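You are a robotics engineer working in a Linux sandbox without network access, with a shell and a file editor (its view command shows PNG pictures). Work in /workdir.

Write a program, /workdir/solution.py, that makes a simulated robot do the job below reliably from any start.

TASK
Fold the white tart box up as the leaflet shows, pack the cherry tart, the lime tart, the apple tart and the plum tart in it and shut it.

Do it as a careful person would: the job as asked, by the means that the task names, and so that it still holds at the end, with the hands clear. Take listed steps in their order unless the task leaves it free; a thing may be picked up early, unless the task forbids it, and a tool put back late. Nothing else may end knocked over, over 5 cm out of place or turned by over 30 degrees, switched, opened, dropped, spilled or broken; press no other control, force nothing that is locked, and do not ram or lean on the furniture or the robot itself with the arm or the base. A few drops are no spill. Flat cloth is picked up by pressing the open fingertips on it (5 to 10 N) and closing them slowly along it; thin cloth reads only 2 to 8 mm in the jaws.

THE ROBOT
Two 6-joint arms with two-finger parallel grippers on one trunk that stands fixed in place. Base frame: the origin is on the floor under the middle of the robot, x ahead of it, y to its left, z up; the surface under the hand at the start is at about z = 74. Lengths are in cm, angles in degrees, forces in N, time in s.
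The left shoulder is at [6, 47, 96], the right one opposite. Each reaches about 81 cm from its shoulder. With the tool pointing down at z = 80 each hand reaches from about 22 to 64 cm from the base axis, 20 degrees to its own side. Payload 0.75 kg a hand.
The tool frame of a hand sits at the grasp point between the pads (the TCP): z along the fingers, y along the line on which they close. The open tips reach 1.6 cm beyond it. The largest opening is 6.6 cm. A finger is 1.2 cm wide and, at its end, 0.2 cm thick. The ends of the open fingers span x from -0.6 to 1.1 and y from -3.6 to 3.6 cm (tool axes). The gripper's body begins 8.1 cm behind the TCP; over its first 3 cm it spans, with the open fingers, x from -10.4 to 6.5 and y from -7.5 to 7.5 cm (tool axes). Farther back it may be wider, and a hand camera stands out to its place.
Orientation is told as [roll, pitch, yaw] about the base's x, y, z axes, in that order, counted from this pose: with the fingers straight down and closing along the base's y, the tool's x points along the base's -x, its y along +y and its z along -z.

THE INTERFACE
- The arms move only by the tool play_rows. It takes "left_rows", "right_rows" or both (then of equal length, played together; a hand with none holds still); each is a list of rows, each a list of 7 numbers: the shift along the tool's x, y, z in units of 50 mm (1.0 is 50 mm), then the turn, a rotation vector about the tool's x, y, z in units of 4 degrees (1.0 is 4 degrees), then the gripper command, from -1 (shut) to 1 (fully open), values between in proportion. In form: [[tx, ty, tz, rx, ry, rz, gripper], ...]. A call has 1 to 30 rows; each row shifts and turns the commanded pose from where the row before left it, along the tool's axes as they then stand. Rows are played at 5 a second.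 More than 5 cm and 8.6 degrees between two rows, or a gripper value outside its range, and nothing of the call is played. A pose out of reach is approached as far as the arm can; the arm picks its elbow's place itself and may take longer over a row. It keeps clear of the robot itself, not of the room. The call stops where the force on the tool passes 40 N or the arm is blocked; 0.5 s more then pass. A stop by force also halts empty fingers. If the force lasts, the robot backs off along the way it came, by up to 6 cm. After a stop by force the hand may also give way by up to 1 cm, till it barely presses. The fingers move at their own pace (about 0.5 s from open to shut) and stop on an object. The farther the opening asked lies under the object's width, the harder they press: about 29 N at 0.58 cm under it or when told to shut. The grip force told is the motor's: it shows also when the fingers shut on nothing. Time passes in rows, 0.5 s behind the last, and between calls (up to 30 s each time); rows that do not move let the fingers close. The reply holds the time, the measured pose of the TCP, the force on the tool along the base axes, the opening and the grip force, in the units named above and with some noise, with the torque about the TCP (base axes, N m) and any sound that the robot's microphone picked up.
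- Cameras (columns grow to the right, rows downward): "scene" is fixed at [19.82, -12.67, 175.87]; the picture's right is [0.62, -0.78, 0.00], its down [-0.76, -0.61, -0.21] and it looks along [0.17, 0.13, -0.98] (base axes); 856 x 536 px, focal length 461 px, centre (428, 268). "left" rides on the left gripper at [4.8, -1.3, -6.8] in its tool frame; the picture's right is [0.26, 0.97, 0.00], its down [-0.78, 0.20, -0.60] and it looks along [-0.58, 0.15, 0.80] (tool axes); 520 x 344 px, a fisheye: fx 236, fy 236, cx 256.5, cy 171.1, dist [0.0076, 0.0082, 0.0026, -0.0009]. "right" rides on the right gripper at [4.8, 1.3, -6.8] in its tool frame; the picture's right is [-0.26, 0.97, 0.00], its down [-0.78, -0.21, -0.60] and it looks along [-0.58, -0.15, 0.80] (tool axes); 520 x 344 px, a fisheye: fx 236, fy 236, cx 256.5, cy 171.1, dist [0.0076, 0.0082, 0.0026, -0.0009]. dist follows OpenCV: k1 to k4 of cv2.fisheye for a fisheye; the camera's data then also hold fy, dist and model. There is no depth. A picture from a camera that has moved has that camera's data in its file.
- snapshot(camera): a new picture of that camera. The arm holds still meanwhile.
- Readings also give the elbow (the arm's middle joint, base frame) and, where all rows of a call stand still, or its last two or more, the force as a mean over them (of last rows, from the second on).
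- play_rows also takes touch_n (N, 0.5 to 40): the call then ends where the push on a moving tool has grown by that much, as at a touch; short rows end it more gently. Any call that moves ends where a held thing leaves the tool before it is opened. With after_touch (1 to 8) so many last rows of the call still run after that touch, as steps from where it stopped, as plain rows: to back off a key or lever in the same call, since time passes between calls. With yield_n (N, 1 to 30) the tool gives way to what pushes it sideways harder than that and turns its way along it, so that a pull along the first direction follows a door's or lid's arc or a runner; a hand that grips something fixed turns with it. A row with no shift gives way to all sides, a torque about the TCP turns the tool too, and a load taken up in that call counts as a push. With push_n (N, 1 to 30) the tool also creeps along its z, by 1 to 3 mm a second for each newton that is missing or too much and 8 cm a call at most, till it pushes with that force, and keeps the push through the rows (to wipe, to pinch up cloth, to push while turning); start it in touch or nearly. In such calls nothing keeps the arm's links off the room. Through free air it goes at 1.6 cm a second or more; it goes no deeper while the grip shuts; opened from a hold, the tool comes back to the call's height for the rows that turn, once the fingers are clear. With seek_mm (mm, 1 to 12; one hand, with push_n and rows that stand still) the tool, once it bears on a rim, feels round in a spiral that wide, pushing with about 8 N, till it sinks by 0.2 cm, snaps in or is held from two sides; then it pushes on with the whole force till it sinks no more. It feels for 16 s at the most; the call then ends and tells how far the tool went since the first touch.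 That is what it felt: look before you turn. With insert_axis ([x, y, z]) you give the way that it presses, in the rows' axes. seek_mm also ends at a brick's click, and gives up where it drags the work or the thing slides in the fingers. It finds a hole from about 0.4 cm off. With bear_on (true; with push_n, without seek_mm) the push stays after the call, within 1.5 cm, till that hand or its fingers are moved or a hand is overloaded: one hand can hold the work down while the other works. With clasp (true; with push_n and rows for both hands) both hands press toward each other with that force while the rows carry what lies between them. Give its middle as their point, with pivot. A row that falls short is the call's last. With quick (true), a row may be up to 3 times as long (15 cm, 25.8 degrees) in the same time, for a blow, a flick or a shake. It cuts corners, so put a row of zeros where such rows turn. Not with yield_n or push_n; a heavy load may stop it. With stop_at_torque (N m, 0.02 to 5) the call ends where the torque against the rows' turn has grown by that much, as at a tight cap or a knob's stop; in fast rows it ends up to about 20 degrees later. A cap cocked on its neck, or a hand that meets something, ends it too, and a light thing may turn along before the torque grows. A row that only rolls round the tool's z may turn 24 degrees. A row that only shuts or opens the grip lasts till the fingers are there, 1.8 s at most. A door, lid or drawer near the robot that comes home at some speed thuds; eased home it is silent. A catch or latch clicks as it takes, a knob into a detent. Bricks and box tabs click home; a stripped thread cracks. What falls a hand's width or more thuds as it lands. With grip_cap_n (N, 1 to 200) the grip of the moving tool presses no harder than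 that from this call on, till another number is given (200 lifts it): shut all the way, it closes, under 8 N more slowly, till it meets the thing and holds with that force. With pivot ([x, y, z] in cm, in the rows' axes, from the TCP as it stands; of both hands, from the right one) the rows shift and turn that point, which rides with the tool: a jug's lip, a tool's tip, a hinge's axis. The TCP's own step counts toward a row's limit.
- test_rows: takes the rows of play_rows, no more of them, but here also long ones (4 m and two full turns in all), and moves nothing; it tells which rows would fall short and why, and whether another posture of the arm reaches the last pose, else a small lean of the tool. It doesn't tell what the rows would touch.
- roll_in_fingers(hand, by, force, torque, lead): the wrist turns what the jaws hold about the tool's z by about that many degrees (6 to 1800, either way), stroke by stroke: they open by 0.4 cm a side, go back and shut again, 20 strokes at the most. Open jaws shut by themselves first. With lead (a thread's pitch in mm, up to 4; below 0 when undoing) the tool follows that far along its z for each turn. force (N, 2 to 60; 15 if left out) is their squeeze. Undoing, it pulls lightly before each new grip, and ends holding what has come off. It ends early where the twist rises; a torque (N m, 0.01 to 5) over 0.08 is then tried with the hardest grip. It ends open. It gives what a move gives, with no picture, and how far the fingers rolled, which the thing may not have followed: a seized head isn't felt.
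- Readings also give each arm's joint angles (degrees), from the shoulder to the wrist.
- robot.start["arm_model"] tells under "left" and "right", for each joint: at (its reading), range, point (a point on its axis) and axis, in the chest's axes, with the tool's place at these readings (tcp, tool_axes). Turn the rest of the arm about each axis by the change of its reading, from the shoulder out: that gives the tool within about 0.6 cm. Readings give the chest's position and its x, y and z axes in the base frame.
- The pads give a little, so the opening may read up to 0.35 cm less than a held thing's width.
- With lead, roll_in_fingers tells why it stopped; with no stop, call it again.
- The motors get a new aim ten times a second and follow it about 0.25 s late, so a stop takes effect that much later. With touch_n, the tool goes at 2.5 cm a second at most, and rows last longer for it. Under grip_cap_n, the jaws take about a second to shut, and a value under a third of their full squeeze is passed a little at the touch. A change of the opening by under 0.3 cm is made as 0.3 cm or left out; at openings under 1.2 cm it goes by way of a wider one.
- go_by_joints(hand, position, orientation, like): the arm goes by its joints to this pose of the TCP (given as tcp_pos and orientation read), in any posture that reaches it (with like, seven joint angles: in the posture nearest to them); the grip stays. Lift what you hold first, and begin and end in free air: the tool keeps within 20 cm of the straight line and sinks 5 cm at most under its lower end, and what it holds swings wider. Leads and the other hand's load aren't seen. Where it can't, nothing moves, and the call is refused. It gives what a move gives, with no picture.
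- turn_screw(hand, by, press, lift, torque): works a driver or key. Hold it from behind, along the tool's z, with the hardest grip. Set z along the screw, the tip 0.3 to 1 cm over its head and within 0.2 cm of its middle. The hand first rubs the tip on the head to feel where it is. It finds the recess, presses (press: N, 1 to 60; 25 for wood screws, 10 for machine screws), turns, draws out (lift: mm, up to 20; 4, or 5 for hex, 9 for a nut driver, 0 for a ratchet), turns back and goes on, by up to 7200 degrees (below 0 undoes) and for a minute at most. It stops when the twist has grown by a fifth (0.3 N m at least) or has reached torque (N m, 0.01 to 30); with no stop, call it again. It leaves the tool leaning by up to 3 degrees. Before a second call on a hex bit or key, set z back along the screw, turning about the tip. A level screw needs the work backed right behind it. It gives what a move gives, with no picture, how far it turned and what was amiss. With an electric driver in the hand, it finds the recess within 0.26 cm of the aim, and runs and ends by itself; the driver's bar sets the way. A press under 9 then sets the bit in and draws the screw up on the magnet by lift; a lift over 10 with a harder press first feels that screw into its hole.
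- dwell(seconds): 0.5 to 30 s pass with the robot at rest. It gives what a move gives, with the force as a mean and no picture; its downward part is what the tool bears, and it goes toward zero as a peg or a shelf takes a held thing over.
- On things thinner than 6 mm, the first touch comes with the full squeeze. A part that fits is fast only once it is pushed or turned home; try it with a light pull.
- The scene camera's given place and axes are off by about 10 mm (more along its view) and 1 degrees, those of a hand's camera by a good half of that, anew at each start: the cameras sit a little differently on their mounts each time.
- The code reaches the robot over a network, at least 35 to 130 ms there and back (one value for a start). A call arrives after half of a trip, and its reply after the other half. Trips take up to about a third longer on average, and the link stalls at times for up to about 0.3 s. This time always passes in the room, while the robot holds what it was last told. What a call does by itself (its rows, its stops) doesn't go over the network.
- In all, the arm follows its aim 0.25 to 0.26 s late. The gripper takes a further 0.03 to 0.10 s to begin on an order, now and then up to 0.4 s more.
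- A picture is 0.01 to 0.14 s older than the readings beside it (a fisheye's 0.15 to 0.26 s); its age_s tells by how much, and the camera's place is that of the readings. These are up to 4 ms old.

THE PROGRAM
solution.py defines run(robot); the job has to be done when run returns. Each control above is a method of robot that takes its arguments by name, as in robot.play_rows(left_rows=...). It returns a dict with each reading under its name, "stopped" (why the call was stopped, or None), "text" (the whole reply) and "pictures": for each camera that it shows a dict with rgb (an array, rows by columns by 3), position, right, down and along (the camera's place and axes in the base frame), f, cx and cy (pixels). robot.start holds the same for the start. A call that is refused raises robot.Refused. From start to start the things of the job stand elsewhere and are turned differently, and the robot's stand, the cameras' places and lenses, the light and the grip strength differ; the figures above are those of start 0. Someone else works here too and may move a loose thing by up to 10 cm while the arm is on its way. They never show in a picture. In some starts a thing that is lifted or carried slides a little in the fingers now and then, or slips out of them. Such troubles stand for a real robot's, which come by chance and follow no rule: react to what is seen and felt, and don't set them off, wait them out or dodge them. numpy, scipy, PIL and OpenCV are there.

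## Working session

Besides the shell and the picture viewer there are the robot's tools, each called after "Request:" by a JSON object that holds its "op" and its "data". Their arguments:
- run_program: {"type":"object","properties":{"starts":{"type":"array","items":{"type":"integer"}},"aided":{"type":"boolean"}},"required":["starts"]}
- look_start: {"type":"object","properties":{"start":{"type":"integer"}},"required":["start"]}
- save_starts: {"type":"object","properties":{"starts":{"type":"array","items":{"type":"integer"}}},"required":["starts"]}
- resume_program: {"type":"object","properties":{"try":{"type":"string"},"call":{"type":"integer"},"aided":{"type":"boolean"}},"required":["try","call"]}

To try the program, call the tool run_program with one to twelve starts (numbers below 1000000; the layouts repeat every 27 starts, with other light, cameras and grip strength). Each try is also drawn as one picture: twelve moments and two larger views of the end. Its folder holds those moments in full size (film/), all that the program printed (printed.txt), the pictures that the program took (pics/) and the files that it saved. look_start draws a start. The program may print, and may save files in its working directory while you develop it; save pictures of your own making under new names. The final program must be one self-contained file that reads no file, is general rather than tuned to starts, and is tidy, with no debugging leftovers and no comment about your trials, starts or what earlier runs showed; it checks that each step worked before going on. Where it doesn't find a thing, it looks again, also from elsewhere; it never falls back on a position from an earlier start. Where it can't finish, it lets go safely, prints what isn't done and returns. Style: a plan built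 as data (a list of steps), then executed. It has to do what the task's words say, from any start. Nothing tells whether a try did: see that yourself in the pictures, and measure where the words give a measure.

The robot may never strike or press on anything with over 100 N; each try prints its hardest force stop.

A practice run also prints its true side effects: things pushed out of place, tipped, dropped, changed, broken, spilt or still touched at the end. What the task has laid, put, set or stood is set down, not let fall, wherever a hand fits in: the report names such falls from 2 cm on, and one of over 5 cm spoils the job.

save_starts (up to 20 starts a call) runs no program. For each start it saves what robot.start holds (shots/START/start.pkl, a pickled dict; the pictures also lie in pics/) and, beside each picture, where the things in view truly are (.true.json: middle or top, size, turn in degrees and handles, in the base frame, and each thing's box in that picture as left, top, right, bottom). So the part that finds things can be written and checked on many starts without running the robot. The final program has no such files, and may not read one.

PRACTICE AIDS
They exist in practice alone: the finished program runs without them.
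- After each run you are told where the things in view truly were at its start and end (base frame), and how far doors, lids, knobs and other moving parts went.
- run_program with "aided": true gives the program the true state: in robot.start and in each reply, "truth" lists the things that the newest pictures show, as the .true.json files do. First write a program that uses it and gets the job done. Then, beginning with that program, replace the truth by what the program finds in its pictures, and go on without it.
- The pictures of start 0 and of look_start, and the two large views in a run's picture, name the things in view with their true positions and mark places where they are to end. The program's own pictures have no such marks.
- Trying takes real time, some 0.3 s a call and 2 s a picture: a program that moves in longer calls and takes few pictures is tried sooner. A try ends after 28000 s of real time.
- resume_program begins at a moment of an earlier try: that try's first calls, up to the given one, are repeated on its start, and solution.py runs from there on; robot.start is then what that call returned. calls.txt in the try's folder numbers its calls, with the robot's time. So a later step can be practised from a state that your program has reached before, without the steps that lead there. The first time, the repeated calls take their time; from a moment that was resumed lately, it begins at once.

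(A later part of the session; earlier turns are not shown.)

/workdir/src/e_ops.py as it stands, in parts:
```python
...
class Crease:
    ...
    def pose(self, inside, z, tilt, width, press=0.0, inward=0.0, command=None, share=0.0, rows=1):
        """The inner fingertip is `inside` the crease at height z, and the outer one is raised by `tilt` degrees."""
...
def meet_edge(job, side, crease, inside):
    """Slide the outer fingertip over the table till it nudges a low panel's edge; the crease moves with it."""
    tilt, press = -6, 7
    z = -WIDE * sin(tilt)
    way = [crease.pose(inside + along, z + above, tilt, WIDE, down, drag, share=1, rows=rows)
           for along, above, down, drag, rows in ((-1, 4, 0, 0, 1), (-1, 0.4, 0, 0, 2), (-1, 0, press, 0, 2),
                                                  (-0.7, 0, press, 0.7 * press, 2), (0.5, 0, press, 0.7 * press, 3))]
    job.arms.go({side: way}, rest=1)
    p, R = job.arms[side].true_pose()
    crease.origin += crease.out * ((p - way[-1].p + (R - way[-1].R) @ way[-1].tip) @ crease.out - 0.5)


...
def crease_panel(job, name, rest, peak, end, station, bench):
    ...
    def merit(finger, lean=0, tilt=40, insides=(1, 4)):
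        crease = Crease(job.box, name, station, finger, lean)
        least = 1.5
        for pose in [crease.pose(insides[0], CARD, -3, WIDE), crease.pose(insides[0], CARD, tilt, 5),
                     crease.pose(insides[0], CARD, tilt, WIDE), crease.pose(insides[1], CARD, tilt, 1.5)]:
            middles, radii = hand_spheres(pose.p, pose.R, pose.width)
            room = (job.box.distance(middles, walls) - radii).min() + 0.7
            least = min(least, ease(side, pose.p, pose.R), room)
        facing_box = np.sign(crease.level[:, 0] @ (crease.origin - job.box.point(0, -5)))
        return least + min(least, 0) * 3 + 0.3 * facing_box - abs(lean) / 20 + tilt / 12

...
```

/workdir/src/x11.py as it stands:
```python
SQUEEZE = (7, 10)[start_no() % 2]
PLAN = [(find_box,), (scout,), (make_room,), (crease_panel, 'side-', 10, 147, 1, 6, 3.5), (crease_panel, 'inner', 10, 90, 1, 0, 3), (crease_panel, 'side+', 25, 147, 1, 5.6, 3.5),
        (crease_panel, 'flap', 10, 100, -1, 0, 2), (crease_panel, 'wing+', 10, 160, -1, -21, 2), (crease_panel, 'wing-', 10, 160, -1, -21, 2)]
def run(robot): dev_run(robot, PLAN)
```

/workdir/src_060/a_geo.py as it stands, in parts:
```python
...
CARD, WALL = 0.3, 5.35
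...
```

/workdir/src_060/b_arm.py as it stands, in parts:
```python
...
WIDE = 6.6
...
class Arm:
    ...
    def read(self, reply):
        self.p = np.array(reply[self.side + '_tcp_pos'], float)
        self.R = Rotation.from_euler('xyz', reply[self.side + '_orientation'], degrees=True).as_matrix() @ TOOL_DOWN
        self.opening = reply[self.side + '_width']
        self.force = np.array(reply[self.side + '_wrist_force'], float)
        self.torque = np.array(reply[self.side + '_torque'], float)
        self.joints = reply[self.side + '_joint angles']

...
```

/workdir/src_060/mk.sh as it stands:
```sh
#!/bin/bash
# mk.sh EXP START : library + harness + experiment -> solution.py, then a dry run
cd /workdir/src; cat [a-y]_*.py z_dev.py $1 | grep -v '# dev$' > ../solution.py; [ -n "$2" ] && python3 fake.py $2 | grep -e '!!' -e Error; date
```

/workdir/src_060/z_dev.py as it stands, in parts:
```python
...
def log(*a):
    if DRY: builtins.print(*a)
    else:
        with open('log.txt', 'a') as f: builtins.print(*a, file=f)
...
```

```bash
cd /workdir/src; cat a_geo.py b_arm.py
```

```text
import re
from contextlib import suppress
from functools import cached_property

import cv2
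import numpy as np
from scipy.linalg import block_diag
from scipy.spatial.transform import Rotation

TABLE = 74.0
CARD, WALL = 0.3, 5.35
X, Y, Z = np.eye(3)
TOOL_DOWN = np.diag([-1.0, 1.0, -1.0])


# ---------------------------------------------------------------- geometry

def unit(v):
    return np.asarray(v, float) / np.linalg.norm(v)


def sin(deg):
    return np.sin(np.radians(deg))


def cos(deg):
    return np.cos(np.radians(deg))


def expm(v):
    return Rotation.from_rotvec(v).as_matrix()


def logm(R):
    return Rotation.from_matrix(R).as_rotvec()


def rot(axis, deg):
    x, y, z = unit(axis)
    K = np.array([[0, -z, y], [z, 0, -x], [-y, x, 0]])
    return np.eye(3) + sin(deg) * K + (1 - cos(deg)) * K @ K


def heading(deg):
    return np.array([cos(deg), sin(deg), 0.0])


def tool(along, closing):
    """Axes of a tool whose fingers point `along` and close as nearly as can be along `closing`."""
    z = unit(along)
    y = unit(closing - z * np.dot(closing, z))
    return np.c_[np.cross(y, z), y, z]


class Camera:
    """A picture with the place and the lens it was taken with."""

    def __init__(self, picture):
        self.rgb = picture['rgb']
        self.at = np.array(picture['position'], float)
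        axes = np.c_[picture['right'], picture['down'], picture['along']]
        self.R = Rotation.from_matrix(axes).as_matrix()
        self.f = np.array([picture['f'], picture.get('fy') or picture['f']], float)
        self.centre = np.array([picture['cx'], picture['cy']], float)
        self.fisheye = picture.get('model') == 'fisheye'
        self.dist = picture.get('dist')

    def stretch(self, angle):
        return 1 + sum(k * angle ** (2 * i + 2) for i, k in enumerate(self.dist))

    def project(self, points):
        q = (np.asarray(points, float) - self.at) @ self.R
        if not self.fisheye:
            return self.centre + self.f * q[..., :2] / np.maximum(q[..., 2:], 1e-3)
        r = np.linalg.norm(q[..., :2], axis=-1, keepdims=True) + 1e-9
        angle = np.arctan2(r, q[..., 2:])
        return self.centre + self.f * q[..., :2] / r * angle * self.stretch(angle)

    def rays(self, pixels):
        q = (np.asarray(pixels, float) - self.centre) / self.f
        r = np.linalg.norm(q, axis=-1, keepdims=True) + 1e-9
        angle = r if self.fisheye else np.arctan(r)
        for _ in range(4 if self.fisheye else 0):
            angle = r / self.stretch(angle)
        return np.concatenate([q / r * np.sin(angle), np.cos(angle)], -1) @ self.R.T

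    def on_level(self, pixels, z):
        d = self.rays(pixels)
        return self.at + d * (z - self.at[2]) / np.minimum(d[..., 2:], -1e-3)


def sample(image, pixels):
    """The image at these (rows, columns, 2) pixel places; zero outside it."""
    pixels = np.asarray(pixels, np.float32)
    return cv2.remap(image, pixels[..., 0], pixels[..., 1], cv2.INTER_LINEAR)


# ---------------------------------------------------------------- the box

def both_sides(half):
    return half + [(-u, v) for u, v in half[::-1]]


def blank_panels():
    """name: (parent, point on the crease, way from the crease to the free edge, convex outline).

    Places are (u, v) on the flat blank, from the middle of the floor; v runs toward the front wall.
    """
    panels = {
        'floor': (None, None, None, both_sides([(8.15, -8.15), (8.15, 8.15)])),
        'front': ('floor', (0, 8.15), (0, 1), both_sides([(8.15, 8.15), (8.15, 13.3)])),
        'rim': ('front', (0, 13.3), (0, 1), both_sides([(7.9, 13.3), (7.9, 13.9)])),
        'inner': ('rim', (0, 13.9), (0, 1), both_sides([(7.9, 13.9), (7.6, 18.88)])),
        'back': ('floor', (0, -8.15), (0, -1), both_sides([(8.15, -13.25), (8.15, -8.15)])),
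        'lid': ('back', (0, -13.25), (0, -1), both_sides([(7.65, -28.5), (7.65, -13.25)])),
        'flap': ('lid', (0, -28.5), (0, -1), both_sides([(6.05, -32.7), (7.3, -28.5)])),
    }
    side = [(8.15, -7.8), (13.3, -7.8), (13.3, 7.8), (8.15, 7.8)]
    ear = [(8.45, 7.8), (13.13, 7.8), (13.13, 11.7), (12.15, 13.72), (8.45, 13.72)]
    wing = [(7.65, -13.6), (9.3, -14.6), (10.75, -16.2), (12.08, -18.7), (12.08, -26.1), (7.65, -27.9)]
    tab = [(2.86, 18.8), (6.1, 18.8), (6.1, 19.2), (2.86, 19.2)]
    for s, sign in (('+', 1), ('-', -1)):
        panels['side' + s] = ('floor', (8.15 * sign, 0), (sign, 0), [(u * sign, v) for u, v in side])
        panels['wing' + s] = ('lid', (7.65 * sign, -21), (sign, 0), [(u * sign, v) for u, v in wing])
        panels['tab' + s] = ('inner', (4.5 * sign, 18.8), (0, 1), [(u * sign, v) for u, v in tab])
        for end, way in (('front', 1), ('back', -1)):
            outline = [(u * sign, v * way) for u, v in ear]
            panels[f'{end} ear{s}'] = ('side' + s, (10.8 * sign, 7.8 * way), (0, way), outline)
    return panels


PANELS = blank_panels()
CREASES = list(PANELS)[1:]


def carried_by(name):
    """The creases between the floor and this panel."""
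    return [] if name == 'floor' else carried_by(PANELS[name][0]) + [name]


class Slab:
    """A panel of the flat blank: the planes that bound it, and points round its outline."""

    def __init__(self, name):
        outline = np.c_[PANELS[name][3], np.zeros(len(PANELS[name][3]))]
        creases = [PANELS[other][1:3] for other in CREASES if name in (other, PANELS[other][0])]
        normals, limits, white, points, outward, cut = [Z, -Z], [CARD, 0.0], [True, True], [], [], []
        for a, b in zip(outline, np.roll(outline, -1, axis=0)):
            normal = unit(np.cross(b - a, Z))
            normal *= np.sign(normal @ (a - outline.mean(axis=0)))
            normals.append(normal)
            limits.append(normal @ a)
            white.append(any(abs(((a + b)[:2] / 2 - at) @ way) < 0.01 for at, way in creases))
            count = max(int(np.linalg.norm(b - a) / 0.5), 1)
            points += [a + (b - a) * (i + 0.5) / count for i in range(count)]
            outward += [normal] * count
            cut += [not white[-1]] * count
        self.normals, self.limits, self.white = np.array(normals), np.array(limits), np.array(white)
        self.points, self.outward, self.cut = np.array(points), np.array(outward), np.array(cut)


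SLABS = {name: Slab(name) for name in PANELS}


class Box:
    """Where the box lies, and how far each crease is folded (degrees).

    The blank is the same on both sides, so u is always counted away from the robot.
    """

    def __init__(self, x, y, yaw, fold=None):
        self.x, self.y, self.yaw = x, y, yaw
        self.fold = {name: 0.0 for name in CREASES} | (fold or {})

    def but(self, fold):
        return Box(self.x, self.y, self.yaw, self.fold | fold)

    def toward(self, goal, share):
        """The box on its way to where another lies."""
        return Box(self.x + share * (goal.x - self.x), self.y + share * (goal.y - self.y),
                   self.yaw + share * (goal.yaw - self.yaw), self.fold)

    def near(self, goal, slack):
        return np.hypot(self.x - goal.x, self.y - goal.y) < slack and abs(self.yaw - goal.yaw) < 3 * slack

    @property
    def flip(self):
        """1 where the front wall is toward the robot's left, -1 where it is toward its right."""
        return 1 if cos(self.yaw) > 0 else -1

    @property
    def R(self):
        return rot(Z, self.yaw) * [self.flip, 1, 1]

    def bearing(self, angle):
        """The heading in the room of a way that is turned by this angle from u toward v."""
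        return self.yaw + (angle if self.flip > 0 else 180 - angle)

    def point(self, u, v, z=0.0):
        return np.array([self.x, self.y, TABLE]) + self.R @ [u, v, z]

    def local(self, point):
        """(u, v, z) of a point in the room."""
        return (point - self.point(0, 0)) @ self.R

    @cached_property
    def frames(self):
        """For each panel, the turn and the shift that take it from the flat blank into the room."""
        frames = {'floor': (self.R, self.point(0, 0))}
        for name in CREASES:
            parent, crease, way, _ = PANELS[name]
            R, t = frames[parent]
            pivot = np.array([*crease, CARD / 2])
            turn = rot(np.cross([*way, 0], Z), self.fold[name])
            frames[name] = (R @ turn, t + R @ (pivot - turn @ pivot))
        return frames

    def trace(self, origin, rays, names=PANELS):
        """How far each ray runs before it meets a panel, and whether it meets white there or a cut edge."""
        frames = self.frames
        depth, white = np.full(len(rays), np.inf), np.zeros(len(rays), bool)
        for name in names:
            (R, t), slab = frames[name], SLABS[name]
            closing = (slab.normals @ R.T) @ rays.T + 1e-12
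            reach = (slab.limits - slab.normals @ R.T @ (origin - t))[:, None] / closing
            entries = np.where(closing < 0, reach, 0)
            enter = entries.max(axis=0)
            hit = (enter < np.where(closing > 0, reach, np.inf).min(axis=0)) & (enter < depth)
            depth[hit], white[hit] = enter[hit], slab.white[entries[:, hit].argmax(axis=0)]
        return depth, white

    def distance(self, points, names=PANELS):
        """How far each point is from these panels, or a little less."""
        return np.min([((points - t) @ R @ SLABS[name].normals.T - SLABS[name].limits).max(axis=1)
                       for name, (R, t) in self.frames.items() if name in names] + [np.full(len(points), 99.0)], axis=0)


def standing(box):
    """The panels that stand up from the table."""
    return [name for name in CREASES if sum(box.fold[crease] for crease in carried_by(name)) > 20]
from a_geo import *  # dev


# ---------------------------------------------------------------- the arms

UPPER_ARM, FOREARM, HAND = 30.59, 30.0, 19.97
WIDE = 6.6
GIVE = 0.01 / np.array([1.2, 4.3, 3.2, 0.45, 1.2, 0.3])    # degrees per N cm
STICTION = np.array([0.22, 0.58, 0.46, 0.11, 0.1, 0.32])    # degrees
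SAG = np.array([0, 0.0233, 0.022, 0.16, 0.13, 0])    # degrees per cm that the hand's weight hangs out
SHOULDER = {'left': np.array([6.0, 47.0, 96.0]), 'right': np.array([6.0, -47.0, 96.0])}
OTHER = {'left': 'right', 'right': 'left'}


def joints_for(side, p, R):
    """Waist, upper arm and forearm (both from upright), forearm roll, wrist pitch and wrist roll, in degrees."""
    wrist = p - HAND * R[:, 2] - SHOULDER[side]
    d = min(np.linalg.norm(wrist), UPPER_ARM + FOREARM - 0.01)
    waist = np.degrees(np.arctan2(wrist[1], wrist[0]))
    upper = np.degrees(np.arctan2(np.hypot(*wrist[:2]), wrist[2])
                       - np.arccos((UPPER_ARM ** 2 + d * d - FOREARM ** 2) / (2 * UPPER_ARM * d)))
    elbow = 180 - np.degrees(np.arccos((UPPER_ARM ** 2 + FOREARM ** 2 - d * d) / (2 * UPPER_ARM * FOREARM)))
    M = (rot(Z, waist) @ rot(Y, upper + elbow)).T @ R
    hand = np.degrees([np.arctan2(M[1, 2], M[0, 2]), np.arccos(np.clip(M[2, 2], -1, 1)), np.arctan2(M[2, 1], -M[2, 0])])
    return np.r_[waist, upper, elbow, hand]


def chain(side, q):
    """The tool's place and axes at these joint angles, and how it moves with each joint (cm, radians)."""
    p, R, axes = SHOULDER[side], np.eye(3), []
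    for angle, axis, length in zip(q, (Z, Y, Y, Z, Y, Z), (0, UPPER_ARM, FOREARM, 0, 0, HAND)):
        axes.append((R @ axis, p))
        R = R @ rot(axis, angle)
        p = p + length * R[:, 2]
    return p, R, np.array([np.r_[np.cross(axis, p - at), axis] for axis, at in axes]).T


def sag(side, q):
    """How far the hand's weight turns each joint from what it is told."""
    _, R, levers = chain(side, q)
    return SAG * (np.r_[-Z, np.cross(17 * R[:, 2], Z)] @ levers)


def finger_balls():
    """Balls that fill a finger, a flat wedge: x, how far out from the pad, z and radius."""
    balls = []
    for z in (1.3, 0.4, -0.7, -1.9, -3.1, -4.5, -6.4):
        low, high, half = max(0.49 * z - 0.75, -3), min(1.65 - 0.35 * z, 3.2), 0.3 - 0.12 * z
        balls += [(x, half, z, half + 0.12) for x in np.linspace(low + half, high - half, 3)]
    return np.array(balls)


FINGER = finger_balls()
BODY = np.array([[0, y, -9.5, 1.9] for y in range(-6, 7, 2)] + [[0, 0, z, 3.6] for z in (-12, -15, -18, -21)]
                + [[-8, 0, -9.8, 2.8], [-5, 0, -11.5, 2.0], [4.8, 0, -8, 2.2], [4.5, 0, -10, 2.2]])


def hand_spheres(p, R, width):
    """Balls that fill the hand: middles and radii."""
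    finger = FINGER + [0, width / 2, 0, 0]
    balls = np.vstack([finger, finger * [1, -1, 1, 1], BODY])
    return p + balls[:, :3] @ R.T, balls[:, 3]


def hand_gap(one, two):
    (P, r), (Q, s) = hand_spheres(*one), hand_spheres(*two)
    return (np.linalg.norm(P[:, None] - Q, axis=2) - r[:, None] - s).min()


def ease(side, p, R):
    """How far this pose lies inside the arm's limits, in about centimetres; below zero it is not to be used."""
    q = joints_for(side, p, R)
    reach = np.linalg.norm(p - HAND * R[:, 2] - SHOULDER[side])
    middles, radii = hand_spheres(p, R, WIDE)
    off_body = (np.maximum(middles[:, 0] - 17.5, middles[:, 2] - 84) - radii).min()
    return min(59.6 - reach, (80 - q[1]) / 3, (123 - q[4]) / 3, (q[4] - 12) / 3, (170 - abs(q[5])) / 3,
               (168 - abs(q[3])) / 3, off_body)


class Failed(Exception):
    """A step did not do what it should."""


class Stopped(Failed):
    """A move was stopped before its end."""


class Pose:
    """A point `tip` of the tool (tool axes) is to be at `point`, pushing on the room with `push` (N)."""

    def __init__(self, point, R, tip=(0, 0, 1.6), width=None, push=(0, 0, 0), rows=1, swing=False):
        self.R, self.tip, self.push = R, np.array(tip, float), np.array(push, float)
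        self.p = np.array(point, float) - R @ self.tip
        self.width, self.rows, self.swing = width, rows, swing


class Arm:
    """One arm: turns poses in the room into rows, allowing for its soft joints and for what its readings miss."""

    def __init__(self, side, reply):
        self.side = side
        self.width = WIDE
        self.slack = np.zeros(6)
        self.errors = np.zeros(15)    # joint zeros, shoulder's shift, camera's shift and turn on its mount
        self.spread = np.diag(np.r_[1.0, 0.6, 0.6, 3.5, 1.5, 0.6, [0.45] * 3, [0.6] * 3, [0.6] * 3] ** 2)
        self.read(reply)
        self.restart()

    def read(self, reply):
        self.p = np.array(reply[self.side + '_tcp_pos'], float)
        self.R = Rotation.from_euler('xyz', reply[self.side + '_orientation'], degrees=True).as_matrix() @ TOOL_DOWN
        self.opening = reply[self.side + '_width']
        self.force = np.array(reply[self.side + '_wrist_force'], float)
        self.torque = np.array(reply[self.side + '_torque'], float)
        self.joints = reply[self.side + '_joint angles']

    def true_pose(self, p=None, R=None, errors=None):
        """Where the tool really is when it is read to be at this pose (the present one if none is given)."""
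        errors = self.errors if errors is None else errors
        q = joints_for(self.side, *((self.p, self.R) if p is None else (p, R)))
        p, R, _ = chain(self.side, q + errors[:6])
        return p + errors[6:9], R

    def camera_pose(self, camera, p, R, errors):
        """Where a camera that was read at `camera`, with the tool at (p, R), really was."""
        at, axes = self.true_pose(p, R, errors)
        return (at + axes @ (R.T @ (camera[0] - p) + errors[9:12]),
                axes @ expm(np.radians(errors[12:])) @ R.T @ camera[1])

    def halt(self):
        """After a stop the robot holds the arm where it is, by a command that can only be guessed."""
        q = joints_for(self.side, self.p, self.R)
        self.aim, self.adrift = chain(self.side, q - sag(self.side, q))[:2], True

    def restart(self):
        """Go on from where the arm is read to be."""
        self.halt()
        self.want = self.told = self.true_pose()
        self.push, self.trim = np.zeros(3), np.zeros(3)

    def route(self, poses, step, turn):
        """One (place, axes, opening, tip, push) for each row on the way through these poses."""
        (p0, R0), push0, width, way = self.want, self.push, self.width, []
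        for pose in poses:
            width = width if pose.width is None else pose.width
            a, b = p0 + R0 @ pose.tip, pose.p + pose.R @ pose.tip
            if pose.swing:
                q0, q1 = joints_for(self.side, p0, R0), joints_for(self.side, pose.p, pose.R)
                marks = [chain(self.side, q0 + (q1 - q0) * t)[:2] for t in np.linspace(0, 1, 7)]
                marks = [(p + R @ pose.tip, R) for p, R in marks]
                for (point, _), z in zip(marks, np.linspace(a[2], b[2], 7)):
                    point[2] = max(point[2], z)
                marks[0], marks[-1] = (a, R0), (b, pose.R)
            else:
                marks = [(a, R0), (b, pose.R)]
            legs = [(a, b - a, Ra, logm(Ra.T @ Rb)) for (a, Ra), (b, Rb) in zip(marks, marks[1:])]
            needs = np.cumsum([0] + [max(np.linalg.norm(d) / step, np.degrees(np.linalg.norm(r)) / turn, 1e-6)
                                     for _, d, _, r in legs])
            count = max(pose.rows, int(np.ceil(needs[-1])))
            for share in np.arange(1, count + 1) / count:
                at = np.interp(share * needs[-1], needs, np.arange(len(needs)))
                k = min(int(at), len(legs) - 1)
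                start, shift, R, turned = legs[k]
                R = R @ expm(turned * (at - k))
                way.append((start + shift * (at - k) - R @ pose.tip, R, width, pose.tip,
                            push0 + (pose.push - push0) * share))
            p0, R0, push0 = pose.p, pose.R, pose.push
        return way

    def row(self, p, R, width, tip, push):
        """The row that takes the tool to this pose."""
        q, before = (joints_for(self.side, at - self.errors[6:9], axes) for at, axes in ((p + self.trim, R), self.told))
        self.slack = np.clip(self.slack + (q - before) / 0.12, -1, 1)
        self.want, self.told, self.push, self.width = (p, R), (p + self.trim, R), push, width
        give = GIVE * (np.r_[push, np.cross(R @ tip, push)] @ chain(self.side, q)[2])
        p, R, _ = chain(self.side, q - self.errors[:6] + give - sag(self.side, q) + STICTION * self.slack)
        at, axes = self.aim
        shift, turn = axes.T @ (p - at), np.degrees(logm(axes.T @ R))
        over = max(1, np.linalg.norm(shift) / 4.95, np.linalg.norm(turn) / 8.5)
        shift, turn = shift / over, turn / over
        self.aim = at + axes @ shift, axes @ expm(np.radians(turn))
        return [float(v) for v in (*shift / 5, *turn / 4, np.clip(2 * width / WIDE - 1, -1, 1))]


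class Arms:
    """Both arms of the robot."""

    def __init__(self, robot):
        self.robot = robot
        self.arm = {side: Arm(side, robot.start) for side in SHOULDER}
        self.clicks = 0

    def __getitem__(self, side):
        return self.arm[side]

    def go(self, poses, step=3.5, turn=7.0, rest=0, folding=True, **options):
        """Move the hands named in `poses` through their poses together."""
        ways = {side: self[side].route(way, step, turn) for side, way in poses.items()}
        first, count = 0, max(len(way) for way in ways.values()) + rest
        while first < count:
            span = range(first, min(first + 30, count))
            rows = {side + '_rows': [self[side].row(*way[min(i, len(way) - 1)]) for i in span]
                    for side, way in ways.items()}
            reply = self.robot.play_rows(**rows, **options)
            for arm in self.arm.values():
                arm.read(reply)
            self.clicks += sum(line.count('click') for line in reply['text'].splitlines() if line.startswith('heard'))
            stopped = reply['stopped'] or ('a pose is out of reach' if 'out of reach' in reply['text'] else '')
            if folding and 'left the tool' in stopped:    # card that gives way in the jaws feels like a lost load
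                first += int(re.search(r'row (\d+)', stopped)[1])
                for side in ways:
                    self[side].halt()
            elif stopped:
                for arm in self.arm.values():
                    arm.restart()
                raise Stopped(stopped)
            else:
                first = span.stop

    def settle(self, side, pose, within=0.15, **options):
        """Go to a pose, and trim the hand's commands from here on by what the readings show it to miss."""
        arm = self[side]
        for _ in range(3):
            self.go({side: [pose]}, rest=1, **options)
            p, R = arm.true_pose()
            miss = pose.p - p + (pose.R - R) @ pose.tip
            if np.linalg.norm(miss) < within:
                return
            arm.trim = np.clip(arm.trim + 0.7 * miss, -1, 1)

    def anchor(self, side):
        """Tell an arm in free air its pose outright, so that the rows after it start from a known command."""
        arm = self[side]
        p, R = arm.aim
        orientation = Rotation.from_matrix(R @ TOOL_DOWN).as_euler('xyz', degrees=True)
        with suppress(self.robot.Refused):
            arm.read(self.robot.go_by_joints(hand=side, position=p.tolist(), orientation=orientation.tolist(),
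                                             like=arm.joints))
            arm.adrift = False
```

```bash
cd /workdir/src; cat d_job.py f_roll.py h_lid.py
```

```text
from c_tart import *  # dev
log = print  # dev


# ---------------------------------------------------------------- looking and getting about

TIP_X, TIP_HALF, TIP_Z = 0.45, 0.5, 1.6
SIGN = {'left': 1, 'right': -1}
APART = 2.5    # the least gap between the hands
TRUST = 0.45    # the least share of the box's outline that has to be found in the pictures


def facing(camera_heading, lean_heading=0.0, lean=0.0):
    """Tool axes with the hand's camera tipped toward one heading and the fingers leaning toward another."""
    return rot(heading(lean_heading - 90), lean) @ rot(Z, camera_heading) @ TOOL_DOWN


def fingertip(R, finger=0, width=0.0):
    """The lowest place of a finger's end (finger: +1 or -1 along the tool's y, 0 for between them)."""
    return np.array([TIP_X - TIP_HALF * np.clip(R[2, 0] / 0.05, -1, 1), finger * width / 2, TIP_Z])


def raised(pose, z):
    """The same pose with the TCP no lower than z."""
    return Pose(np.r_[pose.p[:2], max(pose.p[2], z)], pose.R, (0, 0, 0), pose.width)


class Stance:
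    """A way to hold the hand, in the box's axes: where its camera looks, and where and how far its fingers lean."""

    def __init__(self, box, look, toward=0.0, lean=0.0):
        self.box, self.R = box, facing(box.bearing(look), box.bearing(toward), lean)

    def at(self, u, v, z, width, finger=(0, 0, 0), push=(0, 0, 0), command=None, rows=1):
        """The end of the finger on the side `finger` (or the place between the two) is at (u, v, z)."""
        which = np.sign(np.round(self.R[:, 1] @ self.box.R @ finger, 3))
        return Pose(self.box.point(u, v, z), self.R, fingertip(self.R, which, width),
                    width if command is None else command, self.box.R @ push, rows)


class Job:
    """The robot, and what it knows of the box."""

    def __init__(self, robot):
        self.robot = robot
        self.arms = Arms(robot)
        self.stand = Stand()
        self.box = None
        self.edge = None
        self.tarts = {}    # where the loose tarts stand on the table
        self.packed = {}    # (u, v) of those in the box
        self.elbow_room = None    # how far each place on the table is from anything in the way

    def hand(self, end):
        """The hand that is nearer to the box's front (end = 1) or to its lid (end = -1)."""
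        return 'left' if end == self.box.flip else 'right'

    def bench(self, toward_front=2.0, whole=False):
        """A place for the box where the hands reach it. whole: with its near panels over the table as well."""
        x = max(self.edge + 14, 39.5) if whole else np.clip(self.edge + 9, 39.5, 41)
        return Box(x, toward_front * self.box.flip, 180 * round(self.box.yaw / 180))

    def tip(self, side):
        """(u, v, z) of the place between a hand's fingertips."""
        p, R = self.arms[side].true_pose()
        return self.box.local(p + R @ fingertip(R))

    def view(self, camera):
        picture = self.robot.snapshot(camera=camera)['pictures'][camera]
        return View(picture, self.stand if camera == 'scene' else self.arms[camera])

    def match(self, box, views, scans):
        """The box near this one that fits the pictures best, and the share of its outline that was found."""
        doubt = {name: 1.5 for name, angle in box.fold.items() if abs(angle) > 2} | {'place': 1.5, 'yaw': 3}
        doubt |= {name: 6 for folds in scans for name in folds[0]}
        for reaches in ((24, 16, 10, 6), (10, 6, 4, 3, 3)):
            for folds in scans:
                box = scan(box, views, folds, self.edge)
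            box, share = fit(box, views, doubt, reaches)
        log('   SEE', np.array([box.x, box.y, box.yaw]), {k: round(float(v), 1) for k, v in box.fold.items() if abs(v) > .9}, round(share, 2))  # log
        return box, share

    def look(self, views, scans=()):
        """Bring the box up to date from new pictures. scans: lists of folds to try, for what may have moved far."""
        box, share = self.match(self.box, views, scans)
        if share < TRUST + 0.1:
            views = views + [self.view('scene')]
            found = search(self.box, views, self.box.yaw + np.arange(-32, 33, 4), 13)
            box, share = max((box, share), self.match(found, views, scans), key=lambda result: result[1])
        if share < TRUST:
            raise Stopped('the box is not to be seen as it should be')
        self.box = box

    def room(self, side, way):
        """The least room that a hand has on its way, from the box and from the other hand."""
        other = self.arms[OTHER[side]]
        least = np.inf
        for p, R, width, *_ in way:
            middles, radii = hand_spheres(p, R, width)
            least = min(least, (self.box.distance(middles) - radii).min(),
                        hand_gap((p, R, width), (*other.want, other.width)) + 1 - APART, ease(side, p, R) + 2)
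        return least

    def way_to(self, side, pose):
        """Poses that take a hand to `pose` over whatever is in between."""
        arm = self.arms[side]
        here = Pose(*arm.want, (0, 0, 0))
        best = (-np.inf, None)
        for z in TABLE + np.array([8, 11, 14, 18, 22, 27]):
            up, over = raised(here, z), raised(pose, z)
            over.swing = True
            way = ([up] if here.p[2] < z - 0.5 else []) + [over]
            room = self.room(side, arm.route(way, 3, 10)[int(max(z - here.p[2], 0) / 3):])
            way += [pose] if pose.p[2] < z else []
            if room > best[0] + 0.3:
                best = room, way
            if room > 1.5:
                break
        return best[1]

    def travel(self, **poses):
        """Take hands to these poses: together, or one after the other where they would come too close."""
        pace = {'step': 4.5, 'turn': 8}
        for side in poses:
            self.arms[side].trim = np.zeros(3)
        ways = {side: self.way_to(side, pose) for side, pose in poses.items()}
        if len(ways) == 2:
            one, two = (self.arms[side].route(way, **pace) for side, way in ways.items())
            if min(hand_gap(one[min(i, len(one) - 1)][:3], two[min(i, len(two) - 1)][:3])
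                   for i in range(max(len(one), len(two)))) < APART:
                for side in sorted(ways, key=lambda side: -self.room(side, self.arms[side].route(ways[side], **pace))):
                    self.travel(**{side: poses[side]})
                return
        self.arms.go(ways, rest=2, **pace)
        for side in ways:
            if self.arms[side].adrift:
                self.arms.anchor(side)

    def let_go(self):
        """Open both hands, lift them from wherever they are, and take up their commands anew."""
        for side, arm in self.arms.arm.items():
            for _ in range(3):
                here = Pose(*arm.want, (0, 0, 0), min(arm.opening + 1.2, WIDE), rows=2)
                back = Pose(here.p, here.R, (0, 0, 4), here.width)
                try:
                    self.arms.go({side: [here, back, raised(back, TABLE + 13)]}, step=1, rest=2)
                    self.arms.anchor(side)
                    break
                except Stopped:
                    continue

    def parked(self, side):
        """Out of the other hand's way, with the box in view."""
        point = np.array([27, 31 * SIGN[side], TABLE + 20])
        toward = self.box.point(0, 0) - point
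        return Pose(point, facing(np.degrees(np.arctan2(toward[1], toward[0]))), width=WIDE)

    def park(self, *sides):
        poses = {side: self.parked(side) for side in sides}
        poses = {side: pose for side, pose in poses.items() if np.linalg.norm(pose.p - self.arms[side].want[0]) > 2}
        if poses:
            self.travel(**poses)

    def survey(self, scans=()):
        """Look at the box from above both of its ends."""
        self.travel(**{self.hand(end): Stance(self.box, -90 * end, -90 * end, 10).at(-2, 11 * end, 13, WIDE)
                       for end in (1, -1)})
        self.look([self.view(side) for side in SIGN], scans)


def attempt(job, step, *arguments):
    """Carry out a step; where it is stopped or fails, let go and take it up again from what is then seen."""
    for tries_left in (3, 2, 1, 0):
        try:
            return step(job, *arguments)
        except Failed as trouble:
            log('   RETRY', trouble)  # log
            job.let_go()
            if not tries_left or not isinstance(trouble, Stopped):
                raise


def find_box(job):
    """Find the flat blank, and learn from it where the hands and the cameras really are."""
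    pictures = job.robot.start['pictures']
    views = [View(pictures['scene'], job.stand)] + [View(pictures[side], job.arms[side]) for side in SIGN]
    doubt = {'place': 3, 'yaw': 6}
    job.box, _ = fit(search(Box(45, 2, 0), views[:1], range(-90, 270, 6), 16), views[:1], doubt)
    middle = np.clip(job.box.point(0, -6)[1], -6, 6)
    for side in SIGN:
        job.arms.anchor(side)
    for x, y, z, camera, lean_heading, lean in ((33, 15, 11, -15, 0, 0), (44, 13, 9, -80, 0, 30),
                                                (37, 14, 9, -100, 180, 25), (48, 15, 11, -165, -45, 15)):
        job.travel(**{side: Pose([x, middle + y * sign, TABLE + z], facing(camera * sign, lean_heading * sign, lean))
                      for side, sign in SIGN.items()})
        views += [job.view(side) for side in SIGN]
    job.box, share = fit(job.box, views, doubt, (40, 30, 30, 20, 20, 14, 9, 6, 4, 3, 3), learn=True)
    log('   CAL', np.array([job.box.x, job.box.y, job.box.yaw]), round(share, 2), *(job.arms[h].errors.round(1) for h in SIGN))  # log


def review(job):
    """Look at the box afresh."""
    job.survey()
from e_ops import *  # dev


# ---------------------------------------------------------------- the front wall

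LATCHED = {'front': 90, 'rim': 90, 'inner': 90}
UNLATCHED = [{'front': front, 'rim': rim, 'inner': inner}
             for front in range(0, 71, 10) for rim, inner in ((0, 28), (8, 45), (20, 60), (32, 72))]
SQUARE = {'side+': 89, 'side-': 89, 'front ear+': 90, 'front ear-': 90}
RIDGE = 5.6    # the rim's height while the tabs stand on their slots


def astride(job, v, z, lean, width, push=(0, 0, 0), finger=-1, **more):
    """The front hand, closing across the front wall, with its inner (-1) or outer (1) fingertip at (v, z)."""
    return Stance(job.box, 0, -90, lean).at(3.4, v, z, width, (0, finger, 0), push, **more)


def raise_front(job):
    """Push the front wall upright, ending with the jaws open about it and the inner wall."""
    side, fold = job.hand(1), job.box.fold

    def lifting(radius, angle, lean, width, finger):
        return astride(job, 8.15 + radius * cos(angle), 0.15 + radius * sin(angle), lean, width,
                       (0, -2.5 * sin(angle), 2.5 * cos(angle)), finger)

    if fold['front'] < 25:
        job.travel(**{side: astride(job, 22, 6, 40, 0.1)})
        way = [astride(job, v, z, 40, 0.1) for v, z in ((20.3, 2.4), (19.1, 0.9), (17.6, 0.9))]
        way += [lifting(8.7, angle, lean, width, -1) for angle, lean, width in
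                ((12, 40, 0.1), (25, 42, 0.1), (40, 45, 2), (55, 45, 4), (70, 45, 5), (85, 45, 5), (100, 45, 5))]
    else:
        way = [lifting(4.2, angle, 42, WIDE, 1) for angle in np.linspace(fold['front'] - 18, 75, 5)]
        job.travel(**{side: Pose(way[0].p, way[0].R, (0, 0, 6), WIDE)})
    job.arms.go({side: way}, step=1.2, grip_cap_n=200)
    job.view(OTHER[side])  # log


def roll_over(job):
    """Turn the inner wall down over the ears, and pinch it to the front wall."""
    side = job.hand(1)

    def rolling(v, z, lean, outside, push):
        return astride(job, v, z, lean, (outside - v) / cos(lean), push)

    way = [rolling(5.2, 8.1, 43, 9.1, (0, -2, -3))] if job.box.fold['front'] < 25 else []
    job.arms.go({side: way + [rolling(4.4, 6.8, 35, 9.0, (0, -1, -4)), rolling(4.1, 5.4, 22, 8.9, (0, 0, -4))]}, step=1)
    job.view(OTHER[side])  # log
    job.arms.go({side: [rolling(4.4, 3.6, 10, 8.75, (0, 1, -4)), rolling(5.2, 2.5, 3, 8.55, (0, 1, -5))]}, step=0.6, rest=1)
    job.view(OTHER[side])  # log
    for _ in range(6):
        z = max(job.tip(side)[2] - 2, 1.3)
        width = job.arms[side].opening
        job.arms.go({side: [astride(job, 6, z + 0.5, 0, 2.4, (0, 0, -5), command=min(width, 2.4), rows=2),
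                            astride(job, 7.3, z, 0, 1.0, (0, 0, -6), command=0, rows=8)][width < 2.6:]})
        job.view(OTHER[side])  # log
        if job.arms[side].opening < 1.1:
            job.arms.go({side: [astride(job, 7.3, 1.5, 0, 1.0, (0, 0, -2), command=0.9, rows=3)]})
            return
        width = job.arms[side].opening + 0.6
        job.arms.go({side: [astride(job, 8.5 - width, max(job.tip(side)[2] - 0.8, 2), 0, width, rows=3)]}, rest=1)
    raise Stopped('the inner wall would not go down over the ears')


def press_rim(job):
    """While the front hand pinches the wall, press on its rim with the other till both tabs have clicked."""
    side, stance, clicks = job.hand(-1), Stance(job.box, 120, 30, 35), job.arms.clicks
    job.arms.go({side: [raised(Pose(*job.arms[side].want, (0, 0, 0)), TABLE + 8), stance.at(-5, -5, 9, 0),
                        stance.at(-6.5, 3, 9, 0), stance.at(-5.3, 7.6, 7.5, 0)]}, rest=1)
    v = job.tip(OTHER[side])[1] - 0.25
    for _ in range(3):
        job.arms.settle(side, stance.at(-5.3, v, RIDGE + 1, 0), step=1)
        job.arms.go({side: [stance.at(-5.3, v, RIDGE, 0, rows=3), stance.at(-5.3, v, RIDGE, 0, push=-3 * Z, rows=2)]}, rest=1)
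        for force in (10, 17, 23, 28):
            job.arms.go({side: [stance.at(-5.3, v, RIDGE, 0, push=-force * Z, rows=4)]}, rest=1)
            job.view(side)  # log
            _, reached, z = job.tip(side)
            if z < RIDGE - 0.6 or force > 20 and job.arms.clicks >= clicks + 2:
                break
        job.arms.go({side: [stance.at(-5.3, reached, z, 0, rows=3), stance.at(-5.3, reached, RIDGE + 1.5, 0)]}, step=1)
        if job.arms.clicks >= clicks + 2:
            break
        v += 0.45 * np.sign(v - reached)
    job.arms.go({side: [stance.at(-6, 6, 9, 0), stance.at(-5, -4, 12, 0)],
                 OTHER[side]: [astride(job, 6.5, 1.8, 0, 2.7, rows=5), astride(job, 6.5, 9, 0, 2.7)]}, step=2, rest=2)


def roll_front(job):
    """Fold the front wall up and its inner wall down over the ears, until the tabs hold."""
    for _ in range(4):
        job.survey([UNLATCHED + [LATCHED]])
        if job.box.fold['rim'] > 65:
            job.box = job.box.but(LATCHED | SQUARE)
            return
        if job.box.fold['front'] < 5:
            drag_box(job, job.bench())
        job.park(job.hand(1))
        hold(job, -1, 5.5, 30)
        raise_front(job)
        roll_over(job)
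        press_rim(job)
    raise Failed('the front wall would not latch')
from g_pack import *  # dev


# ---------------------------------------------------------------- the lid

TUCK = 112
LID_REACH = 20.35    # from the back wall's crease to the flap's, with both flat
SHUT = {'back': 89, 'lid': 92, 'flap': 87}


def lid_folds(job):
    """Folds of the back wall and the lid to try."""
    flap = min(job.box.fold['flap'], 60)
    return [{'back': back, 'lid': lid, 'flap': flap} for back in range(0, 91, 10) for lid in range(0, min(back + 25, 85), 12)] + [SHUT]


def lid_angle(box):
    """How far the lid's end has come round the back wall's crease."""
    R, t = box.frames['lid']
    _, v, z = box.local(R @ [0, -28.5, 0] + t)
    return np.degrees(np.arctan2(z, -8.15 - v))


def pinning(job, v, z, down=0.0):
    """The front hand, with the back of a finger on the rim."""
    return Stance(job.box, 0, -90, 55).at(1.5, v, z, 0.1, push=-down * Z, rows=2)


def pin_rim(job, other):
    """Pin the box by its rim, and bring the back hand to the pose `other`."""
    front = job.hand(1)
    job.travel(**{front: pinning(job, 6.8, 8), OTHER[front]: other})
    job.arms.go({front: [pinning(job, 6.8, 5.4), pinning(job, 6.8, 5.2, 14)]}, step=2, rest=1)


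def raise_lid(job):
    """Swing the lid up by a wing, so that it stays high enough for a finger to get under it."""
    front, back = job.hand(1), job.hand(-1)
    start = lid_angle(job.box)

    def on_wing(angle, width, out=0.0):
        radius, depth = 14.6, 1.7 + out
        return Stance(job.box, 90, 90, 44 - angle).at(-7.65, -8.15 - radius * cos(angle) + depth * sin(angle),
                                                      0.15 + radius * sin(angle) + depth * cos(angle), width)

    pin_rim(job, on_wing(start, 3, 5))
    job.arms.go({back: [on_wing(start, 3)]}, step=2, rest=1)
    job.arms.go({back: [on_wing(start, 0)] * 5 + [on_wing(angle, 0) for angle in np.linspace(start, 70, 15)]}, grip_cap_n=14)
    job.view(front)  # log
    job.arms.go({back: [on_wing(angle, 0) for angle in range(63, 27, -7)] + [on_wing(28, 2.5)] * 3 + [on_wing(28, 2.5, 4)]})
    job.view(front)  # log
    job.arms.go({front: [pinning(job, 6.8, 5.6), pinning(job, 8, 9)]}, step=2)
    job.box = job.box.but({'back': 25})


def pusher(job, v, z, lean, width, push=(0, 0, 0)):
    """The back hand, with its upper fingertip at (v, z)."""
    return Stance(job.box, 0, 90, lean).at(-1.5, v, z, width, (0, 1, 0), push)


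def closing(job, angle):
    """The back hand with one finger behind the back wall and the other on the lid, which is folded by this angle."""
    return pusher(job, -8.3 + 6.1 * sin(angle), 5.35 + 6.1 * cos(angle), min(93 - angle, 60), 6.4,
                  (0, 1.5 * cos(angle), -1.5 * sin(angle)))


def swing_lid(job):
    """Push the back wall upright and the lid most of the way over, while the front hand pins the box."""
    back, start = job.hand(-1), lid_angle(job.box)

    def lifting(radius, angle, along, lean, width):
        return pusher(job, -8.15 - radius * cos(angle), 0.15 + radius * sin(angle), lean, width,
                      (0, along * sin(angle), along * cos(angle)))

    def under_edge(angle, lean, off=0.0):
        slope = lean - 18
        return pusher(job, -8.15 - LID_REACH * cos(angle) + 3.5 * sin(slope) - off,
                      LID_REACH * sin(angle) - 3.5 * cos(slope) + 0.6 * off, lean, 0.1)

    if start < 42:
        way = [under_edge(start, 30, 3), under_edge(start, 32, 0.2), under_edge((start + 46) / 2, 42), under_edge(46, 47)]
        way += [lifting(17, 52, 1.5, 48, 3)]
    else:
        way = [lifting(17, min(start - 15, 55), 0, 48, 3)]
    way += [lifting(15, 65, 2, 52, 6.4), lifting(13, 78, 2, 56, 6.4)] + [closing(job, angle) for angle in (0, 15, 30)]
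    pin_rim(job, Pose(way[0].p, way[0].R, (0, 0, 2), way[0].width))
    job.arms.go({back: way}, step=1.5, grip_cap_n=200)
    job.view(OTHER[back])  # log
    job.arms.go({back: [closing(job, angle) for angle in (38, 46, 54, 61)]}, step=1)
    job.view(OTHER[back])  # log


def tuck_flap(job):
    """Pinch the flap in toward the lid, lead it down behind the front wall, and press the lid home."""
    front, back, flap = job.hand(1), job.hand(-1), job.box.fold['flap']

    def tucking(angle, fold, press=1.0, inward=0.0, above=0.0):
        def on_lid(s, out):
            return np.array([-8.15 + s * sin(angle) - out * cos(angle), 5.25 + s * cos(angle) + out * sin(angle) + above])
        upper = on_lid(np.interp(fold, (70, 110), (14.3, 13.5)), CARD / 2)
        lower = on_lid(15.25 + 2.3 * cos(fold) + CARD / 2 * sin(fold), CARD / 2 * cos(fold) - 2.3 * sin(fold))
        across = lower - upper
        lean = np.degrees(np.arctan2(-across[1], across[0]))
        return Stance(job.box, 0, -90, lean).at(1.5, *lower, np.linalg.norm(across), (0, 1, 0), (0, -inward, -press))

    def pressing(z, down=0.0):
        return Stance(job.box, 0, -90, 28).at(1.5, 6.0, z, 0.1, push=-down * Z, rows=3)

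    job.arms.go({front: [pinning(job, 6.8, 5.9), pinning(job, 12, 7.5), pinning(job, 13, 13), tucking(66, flap, 0, above=4.5)]},
                step=2, rest=2)
    job.view(front)  # log
    job.arms.go({front: [tucking(64, flap, 0, above=1), tucking(66, flap)]}, step=1)
    job.view(back)  # log
    job.arms.go({front: [tucking(66, fold, 1, 1.5) for fold in np.linspace(flap, TUCK, 5)[1:]]}, step=0.5)
    job.arms.settle(front, tucking(69, TUCK, 1, 1.5), within=0.25, step=0.5)
    job.view(back)  # log
    job.arms.go({front: [tucking(73, TUCK, 1, 1.5), tucking(79, TUCK - 4, 1, 1.5)],
                 back: [closing(job, 66), closing(job, 72)]}, step=0.5)
    job.view(back)  # log
    job.arms.go({back: [closing(job, 79)]}, step=0.5)
    tucked = tucking(79, TUCK - 4)
    job.arms.go({front: [Pose(tucked.p, tucked.R, (0, 0, 2)), Pose(tucked.p, tucked.R, (0, 0, 6))]}, step=1)
    job.view(front)  # log
    job.arms.go({back: [closing(job, 85), closing(job, 90), closing(job, 90)]}, step=0.3)
    job.view(front)  # log
    job.arms[front].trim = np.zeros(3)
    job.arms.go({front: [pressing(9.5), pressing(6.5), pressing(5.2, 4)]}, step=1)
    job.view(back)  # log
    job.arms.go({front: [pressing(5.6), pressing(12)], back: [pusher(job, -2.5, 6.5, 3, 6.4), pusher(job, -4, 12, 10, 6.4)]},
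                step=2, rest=2)
    job.view(back)  # log


def shut_lid(job):
    """Bring the lid over and tuck its flap in, until it stays shut."""
    for _ in range(5):
        job.travel(**{job.hand(1): Stance(job.box, -90, -90, 25).at(-2, 17, 13, WIDE),
                      job.hand(-1): Stance(job.box, 50, 50, 10).at(-11, -24, 19, WIDE)})
        job.look([job.view(side) for side in SIGN], [lid_folds(job)])
        if job.box.fold['back'] + job.box.fold['lid'] > 174:
            return
        if lid_angle(job.box) < 16:
            drag_box(job, job.bench(3.5))
            raise_lid(job)
        else:
            swing_lid(job)
            tuck_flap(job)
    raise Failed('the lid would not stay shut')
```

```bash
cd /workdir/src; python3 - <<'E'
s=open('e_ops.py').read()
s=s.replace("""    crease.origin += crease.out * ((p - way[-1].p + (R - way[-1].R) @ way[-1].tip) @ crease.out - 0.5)
""","""    short = (p - way[-1].p + (R - way[-1].R) @ way[-1].tip) @ crease.out
    log('   EDGE', round(short - 0.5, 2))  # log
    crease.origin += crease.out * np.clip(short - 0.5, -0.9, 0.9)
""")
s=s.replace("""        for pose in [crease.pose(insides[0], CARD, -3, WIDE), crease.pose(insides[0], CARD, tilt, 5),""","""        for pose in [crease.pose(insides[0] - 0.6, CARD, -5, WIDE), crease.pose(insides[0], CARD, tilt + 1, 5),""")
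open('e_ops.py','w').write(s)
E
./mk.sh x11.py 0; cat z_dev.py
```

```text
   !!EASE 49 left [-1.1  5. ] [ -48.81   53.27   79.31   44.37   24.84 -173.33]
   !!EASE 50 left [-1.1  3. ] [-50.34  51.05  82.43  58.36  25.16 173.24]
!! sim time 213.6
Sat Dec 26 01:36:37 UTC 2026


# ================================================================ dev harness
import os, pickle, builtins, time, json
np.set_printoptions(precision=2, suppress=True, linewidth=220)
DRY = os.getcwd().startswith('/workdir/src')
def log(*a):
    if DRY: builtins.print(*a)
    else:
        with open('log.txt', 'a') as f: builtins.print(*a, file=f)
def start_no():
    try: return int(os.getcwd().split('start')[-1])
    except Exception: return int(os.environ.get('START', 0))
NAMES = {'front':'front wall','rim':'wall top','inner':'inner wall','back':'back wall','lid':'lid','flap':'lid flap',
 'side+':'left side','side-':'right side','wing+':'left lid wing','wing-':'right lid wing',
 'front ear+':'left front ear','front ear-':'right front ear','back ear+':'left back ear','back ear-':'right back ear'}
class Spy:
    """logs every call"""
    def __init__(s, robot, n=0):
        s.r = robot; s.start = robot.start; s.n = n; s.Refused = getattr(robot, 'Refused', Exception); s.last = s.moved = robot.start; s.truth = {}; s.frame = None
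        s.note(robot.start)
    def note(s, r):
        s.seen = {t['name']: t for t in r.get('truth') or []}; s.truth.update(s.seen)
    def play_rows(s, **k):
        r = s.r.play_rows(**k); s.n += 1; s.last = s.moved = r
        extra = [l for l in r['text'].split('\n') if not l.startswith(('clock', 'left_', 'right_', 'chest', 'left joints', 'right joints', 'stops so'))]
        if extra: log('   !!', extra)
        return r
    def snapshot(s, camera):
        r = s.r.snapshot(camera=camera); s.n += 1; s.note(r)
        if s.seen:
            b = s.seen.get('white tart box')
            log(f'   [{s.n}] {camera} TRUTH', b and (b['centre'], b['yaw'] % 360 - 180, b['tilt']),
                {k: s.seen['white tart box ' + v]['now'] for k, v in NAMES.items() if abs(s.seen.get('white tart box ' + v, {'now': 0})['now']) > .9})
        if not DRY:
            with open('snaps.pkl', 'ab') as f: pickle.dump((s.n, camera, {k: v for k, v in (s.moved | r).items() if k not in ('text', 'arm_model')}), f)
        return r
    def __getattr__(s, name):
        def call(**k):
            r = getattr(s.r, name)(**k); s.n += 1; s.last = r; return r
        return call
def cheat(job):
    T = job.robot.truth
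    job.box = job.box.but({k: T['white tart box ' + v]['now'] for k, v in NAMES.items() if 'white tart box ' + v in T})
_go = Arms.go
def spy_go(self, poses, step=3.5, turn=7.0, rest=0, **options):
    spy = self.robot
    ways = {h: self[h].route(poses[h], step, turn) if h in poses else [(*self[h].want, self[h].width, 0, 0)] for h in SHOULDER}
    n = max(map(len, ways.values()))
    g = min((hand_gap(*(w[min(i, len(w) - 1)][:3] for w in ways.values())), i) for i in range(n))
    if g[0] < 2.3: log('   !!GAP', spy.n + 1, np.round(g, 1))
    for h in poses:
        e = min((ease(h, *w[:2]), i) for i, w in enumerate(ways[h]))
        if e[0] < 0: log('   !!EASE', spy.n + 1, h, np.round(e, 1), joints_for(h, *ways[h][e[1]][:2]))
        f = min((lambda P, r: (P[42:, 2] - r[42:]).min() - 74)(*hand_spheres(*w[:3])) for w in ways[h])
        if f < .5: log('   !!FLOOR', spy.n + 1, h, round(f, 1))
    ok = None
    try: _go(self, poses, step, turn, rest, **options)
    except Stopped as e: ok = e
    box = spy.frame() if spy.frame else Box(0, 0, 0); B, c = box.R, box.point(0, 0)
    for h in poses:
        a = self[h]; tip = poses[h][-1].tip; p, R = a.true_pose(); w = poses[h][-1]
        f = lambda p, R: B.T @ (p + R @ tip - c)
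        log(f"[{spy.n}] t={spy.last['clock']:.0f} {h[0]} want {f(w.p, w.R)} off {f(p, R) - f(w.p, w.R)} r {(B.T @ np.degrees(logm(R @ w.R.T))).round(1)} F {(B.T @ a.force).round(0)} T {(B.T @ a.torque)} w {a.opening} gf {spy.last[h + '_finger_force']}")
    if ok: raise ok
Arms.go = spy_go
class Pick(pickle.Pickler):
    def persistent_id(self, obj): return obj.__name__ if isinstance(obj, type) and obj.__module__ == __name__ else None
class Unpick(pickle.Unpickler):
    def persistent_load(self, name): return globals()[name]
def dev_run(robot, plan, resume=None, stop=None):
    """resume=(folder, step): go on from the state saved before that step"""
    first = 0
    if resume:
        first = resume[1]; n, job = Unpick(open(f'/workdir/runs/{resume[0]}/state{first}.pkl', 'rb')).load()
        spy = Spy(robot, n); job.robot = job.arms.robot = spy; job.arms.__dict__.setdefault('clicks', 0)
        for a in job.arms.arm.values(): a.__dict__.setdefault('trim', np.zeros(3)); a.__dict__.setdefault('told', a.want); a.__dict__.setdefault('adrift', False)
        for k, v in dict(tarts={}, packed=[], elbow_room=None, edge=24).items(): job.__dict__.setdefault(k, v)
        if isinstance(job.packed, list): job.packed = {n: job.box.local(np.r_[job.tarts.pop(n), 74])[:2] for n in job.packed}
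    else:
        spy = Spy(robot); job = Job(spy)
    spy.frame = lambda: job.box or Box(0, 0, 0)
    def save(k):
        job.robot = job.arms.robot = None
        with open('/tmp/state.pkl' if DRY else f'state{k}.pkl', 'wb') as f: Pick(f).dump((spy.n, job))
        job.robot = job.arms.robot = spy
    for k, (step, *args) in list(enumerate(plan))[first:stop]:
        save(k); log(f'STEP {k} after call {spy.n} t={spy.last["clock"]:.0f}', step.__name__, args)
        try: attempt(job, step, *args)
        except Failed as e: log('FAILED', e); builtins.print('FAILED', e); return
    save(k + 1); log(f'STEP {k + 1} after call {spy.n} t={spy.last["clock"]:.0f}')
def park(job, end): job.park(job.hand(end))
def peek(job): cheat(job); job.survey(); job.view('scene')
def wait(job): job.robot.dwell(seconds=10); job.view('scene')
```

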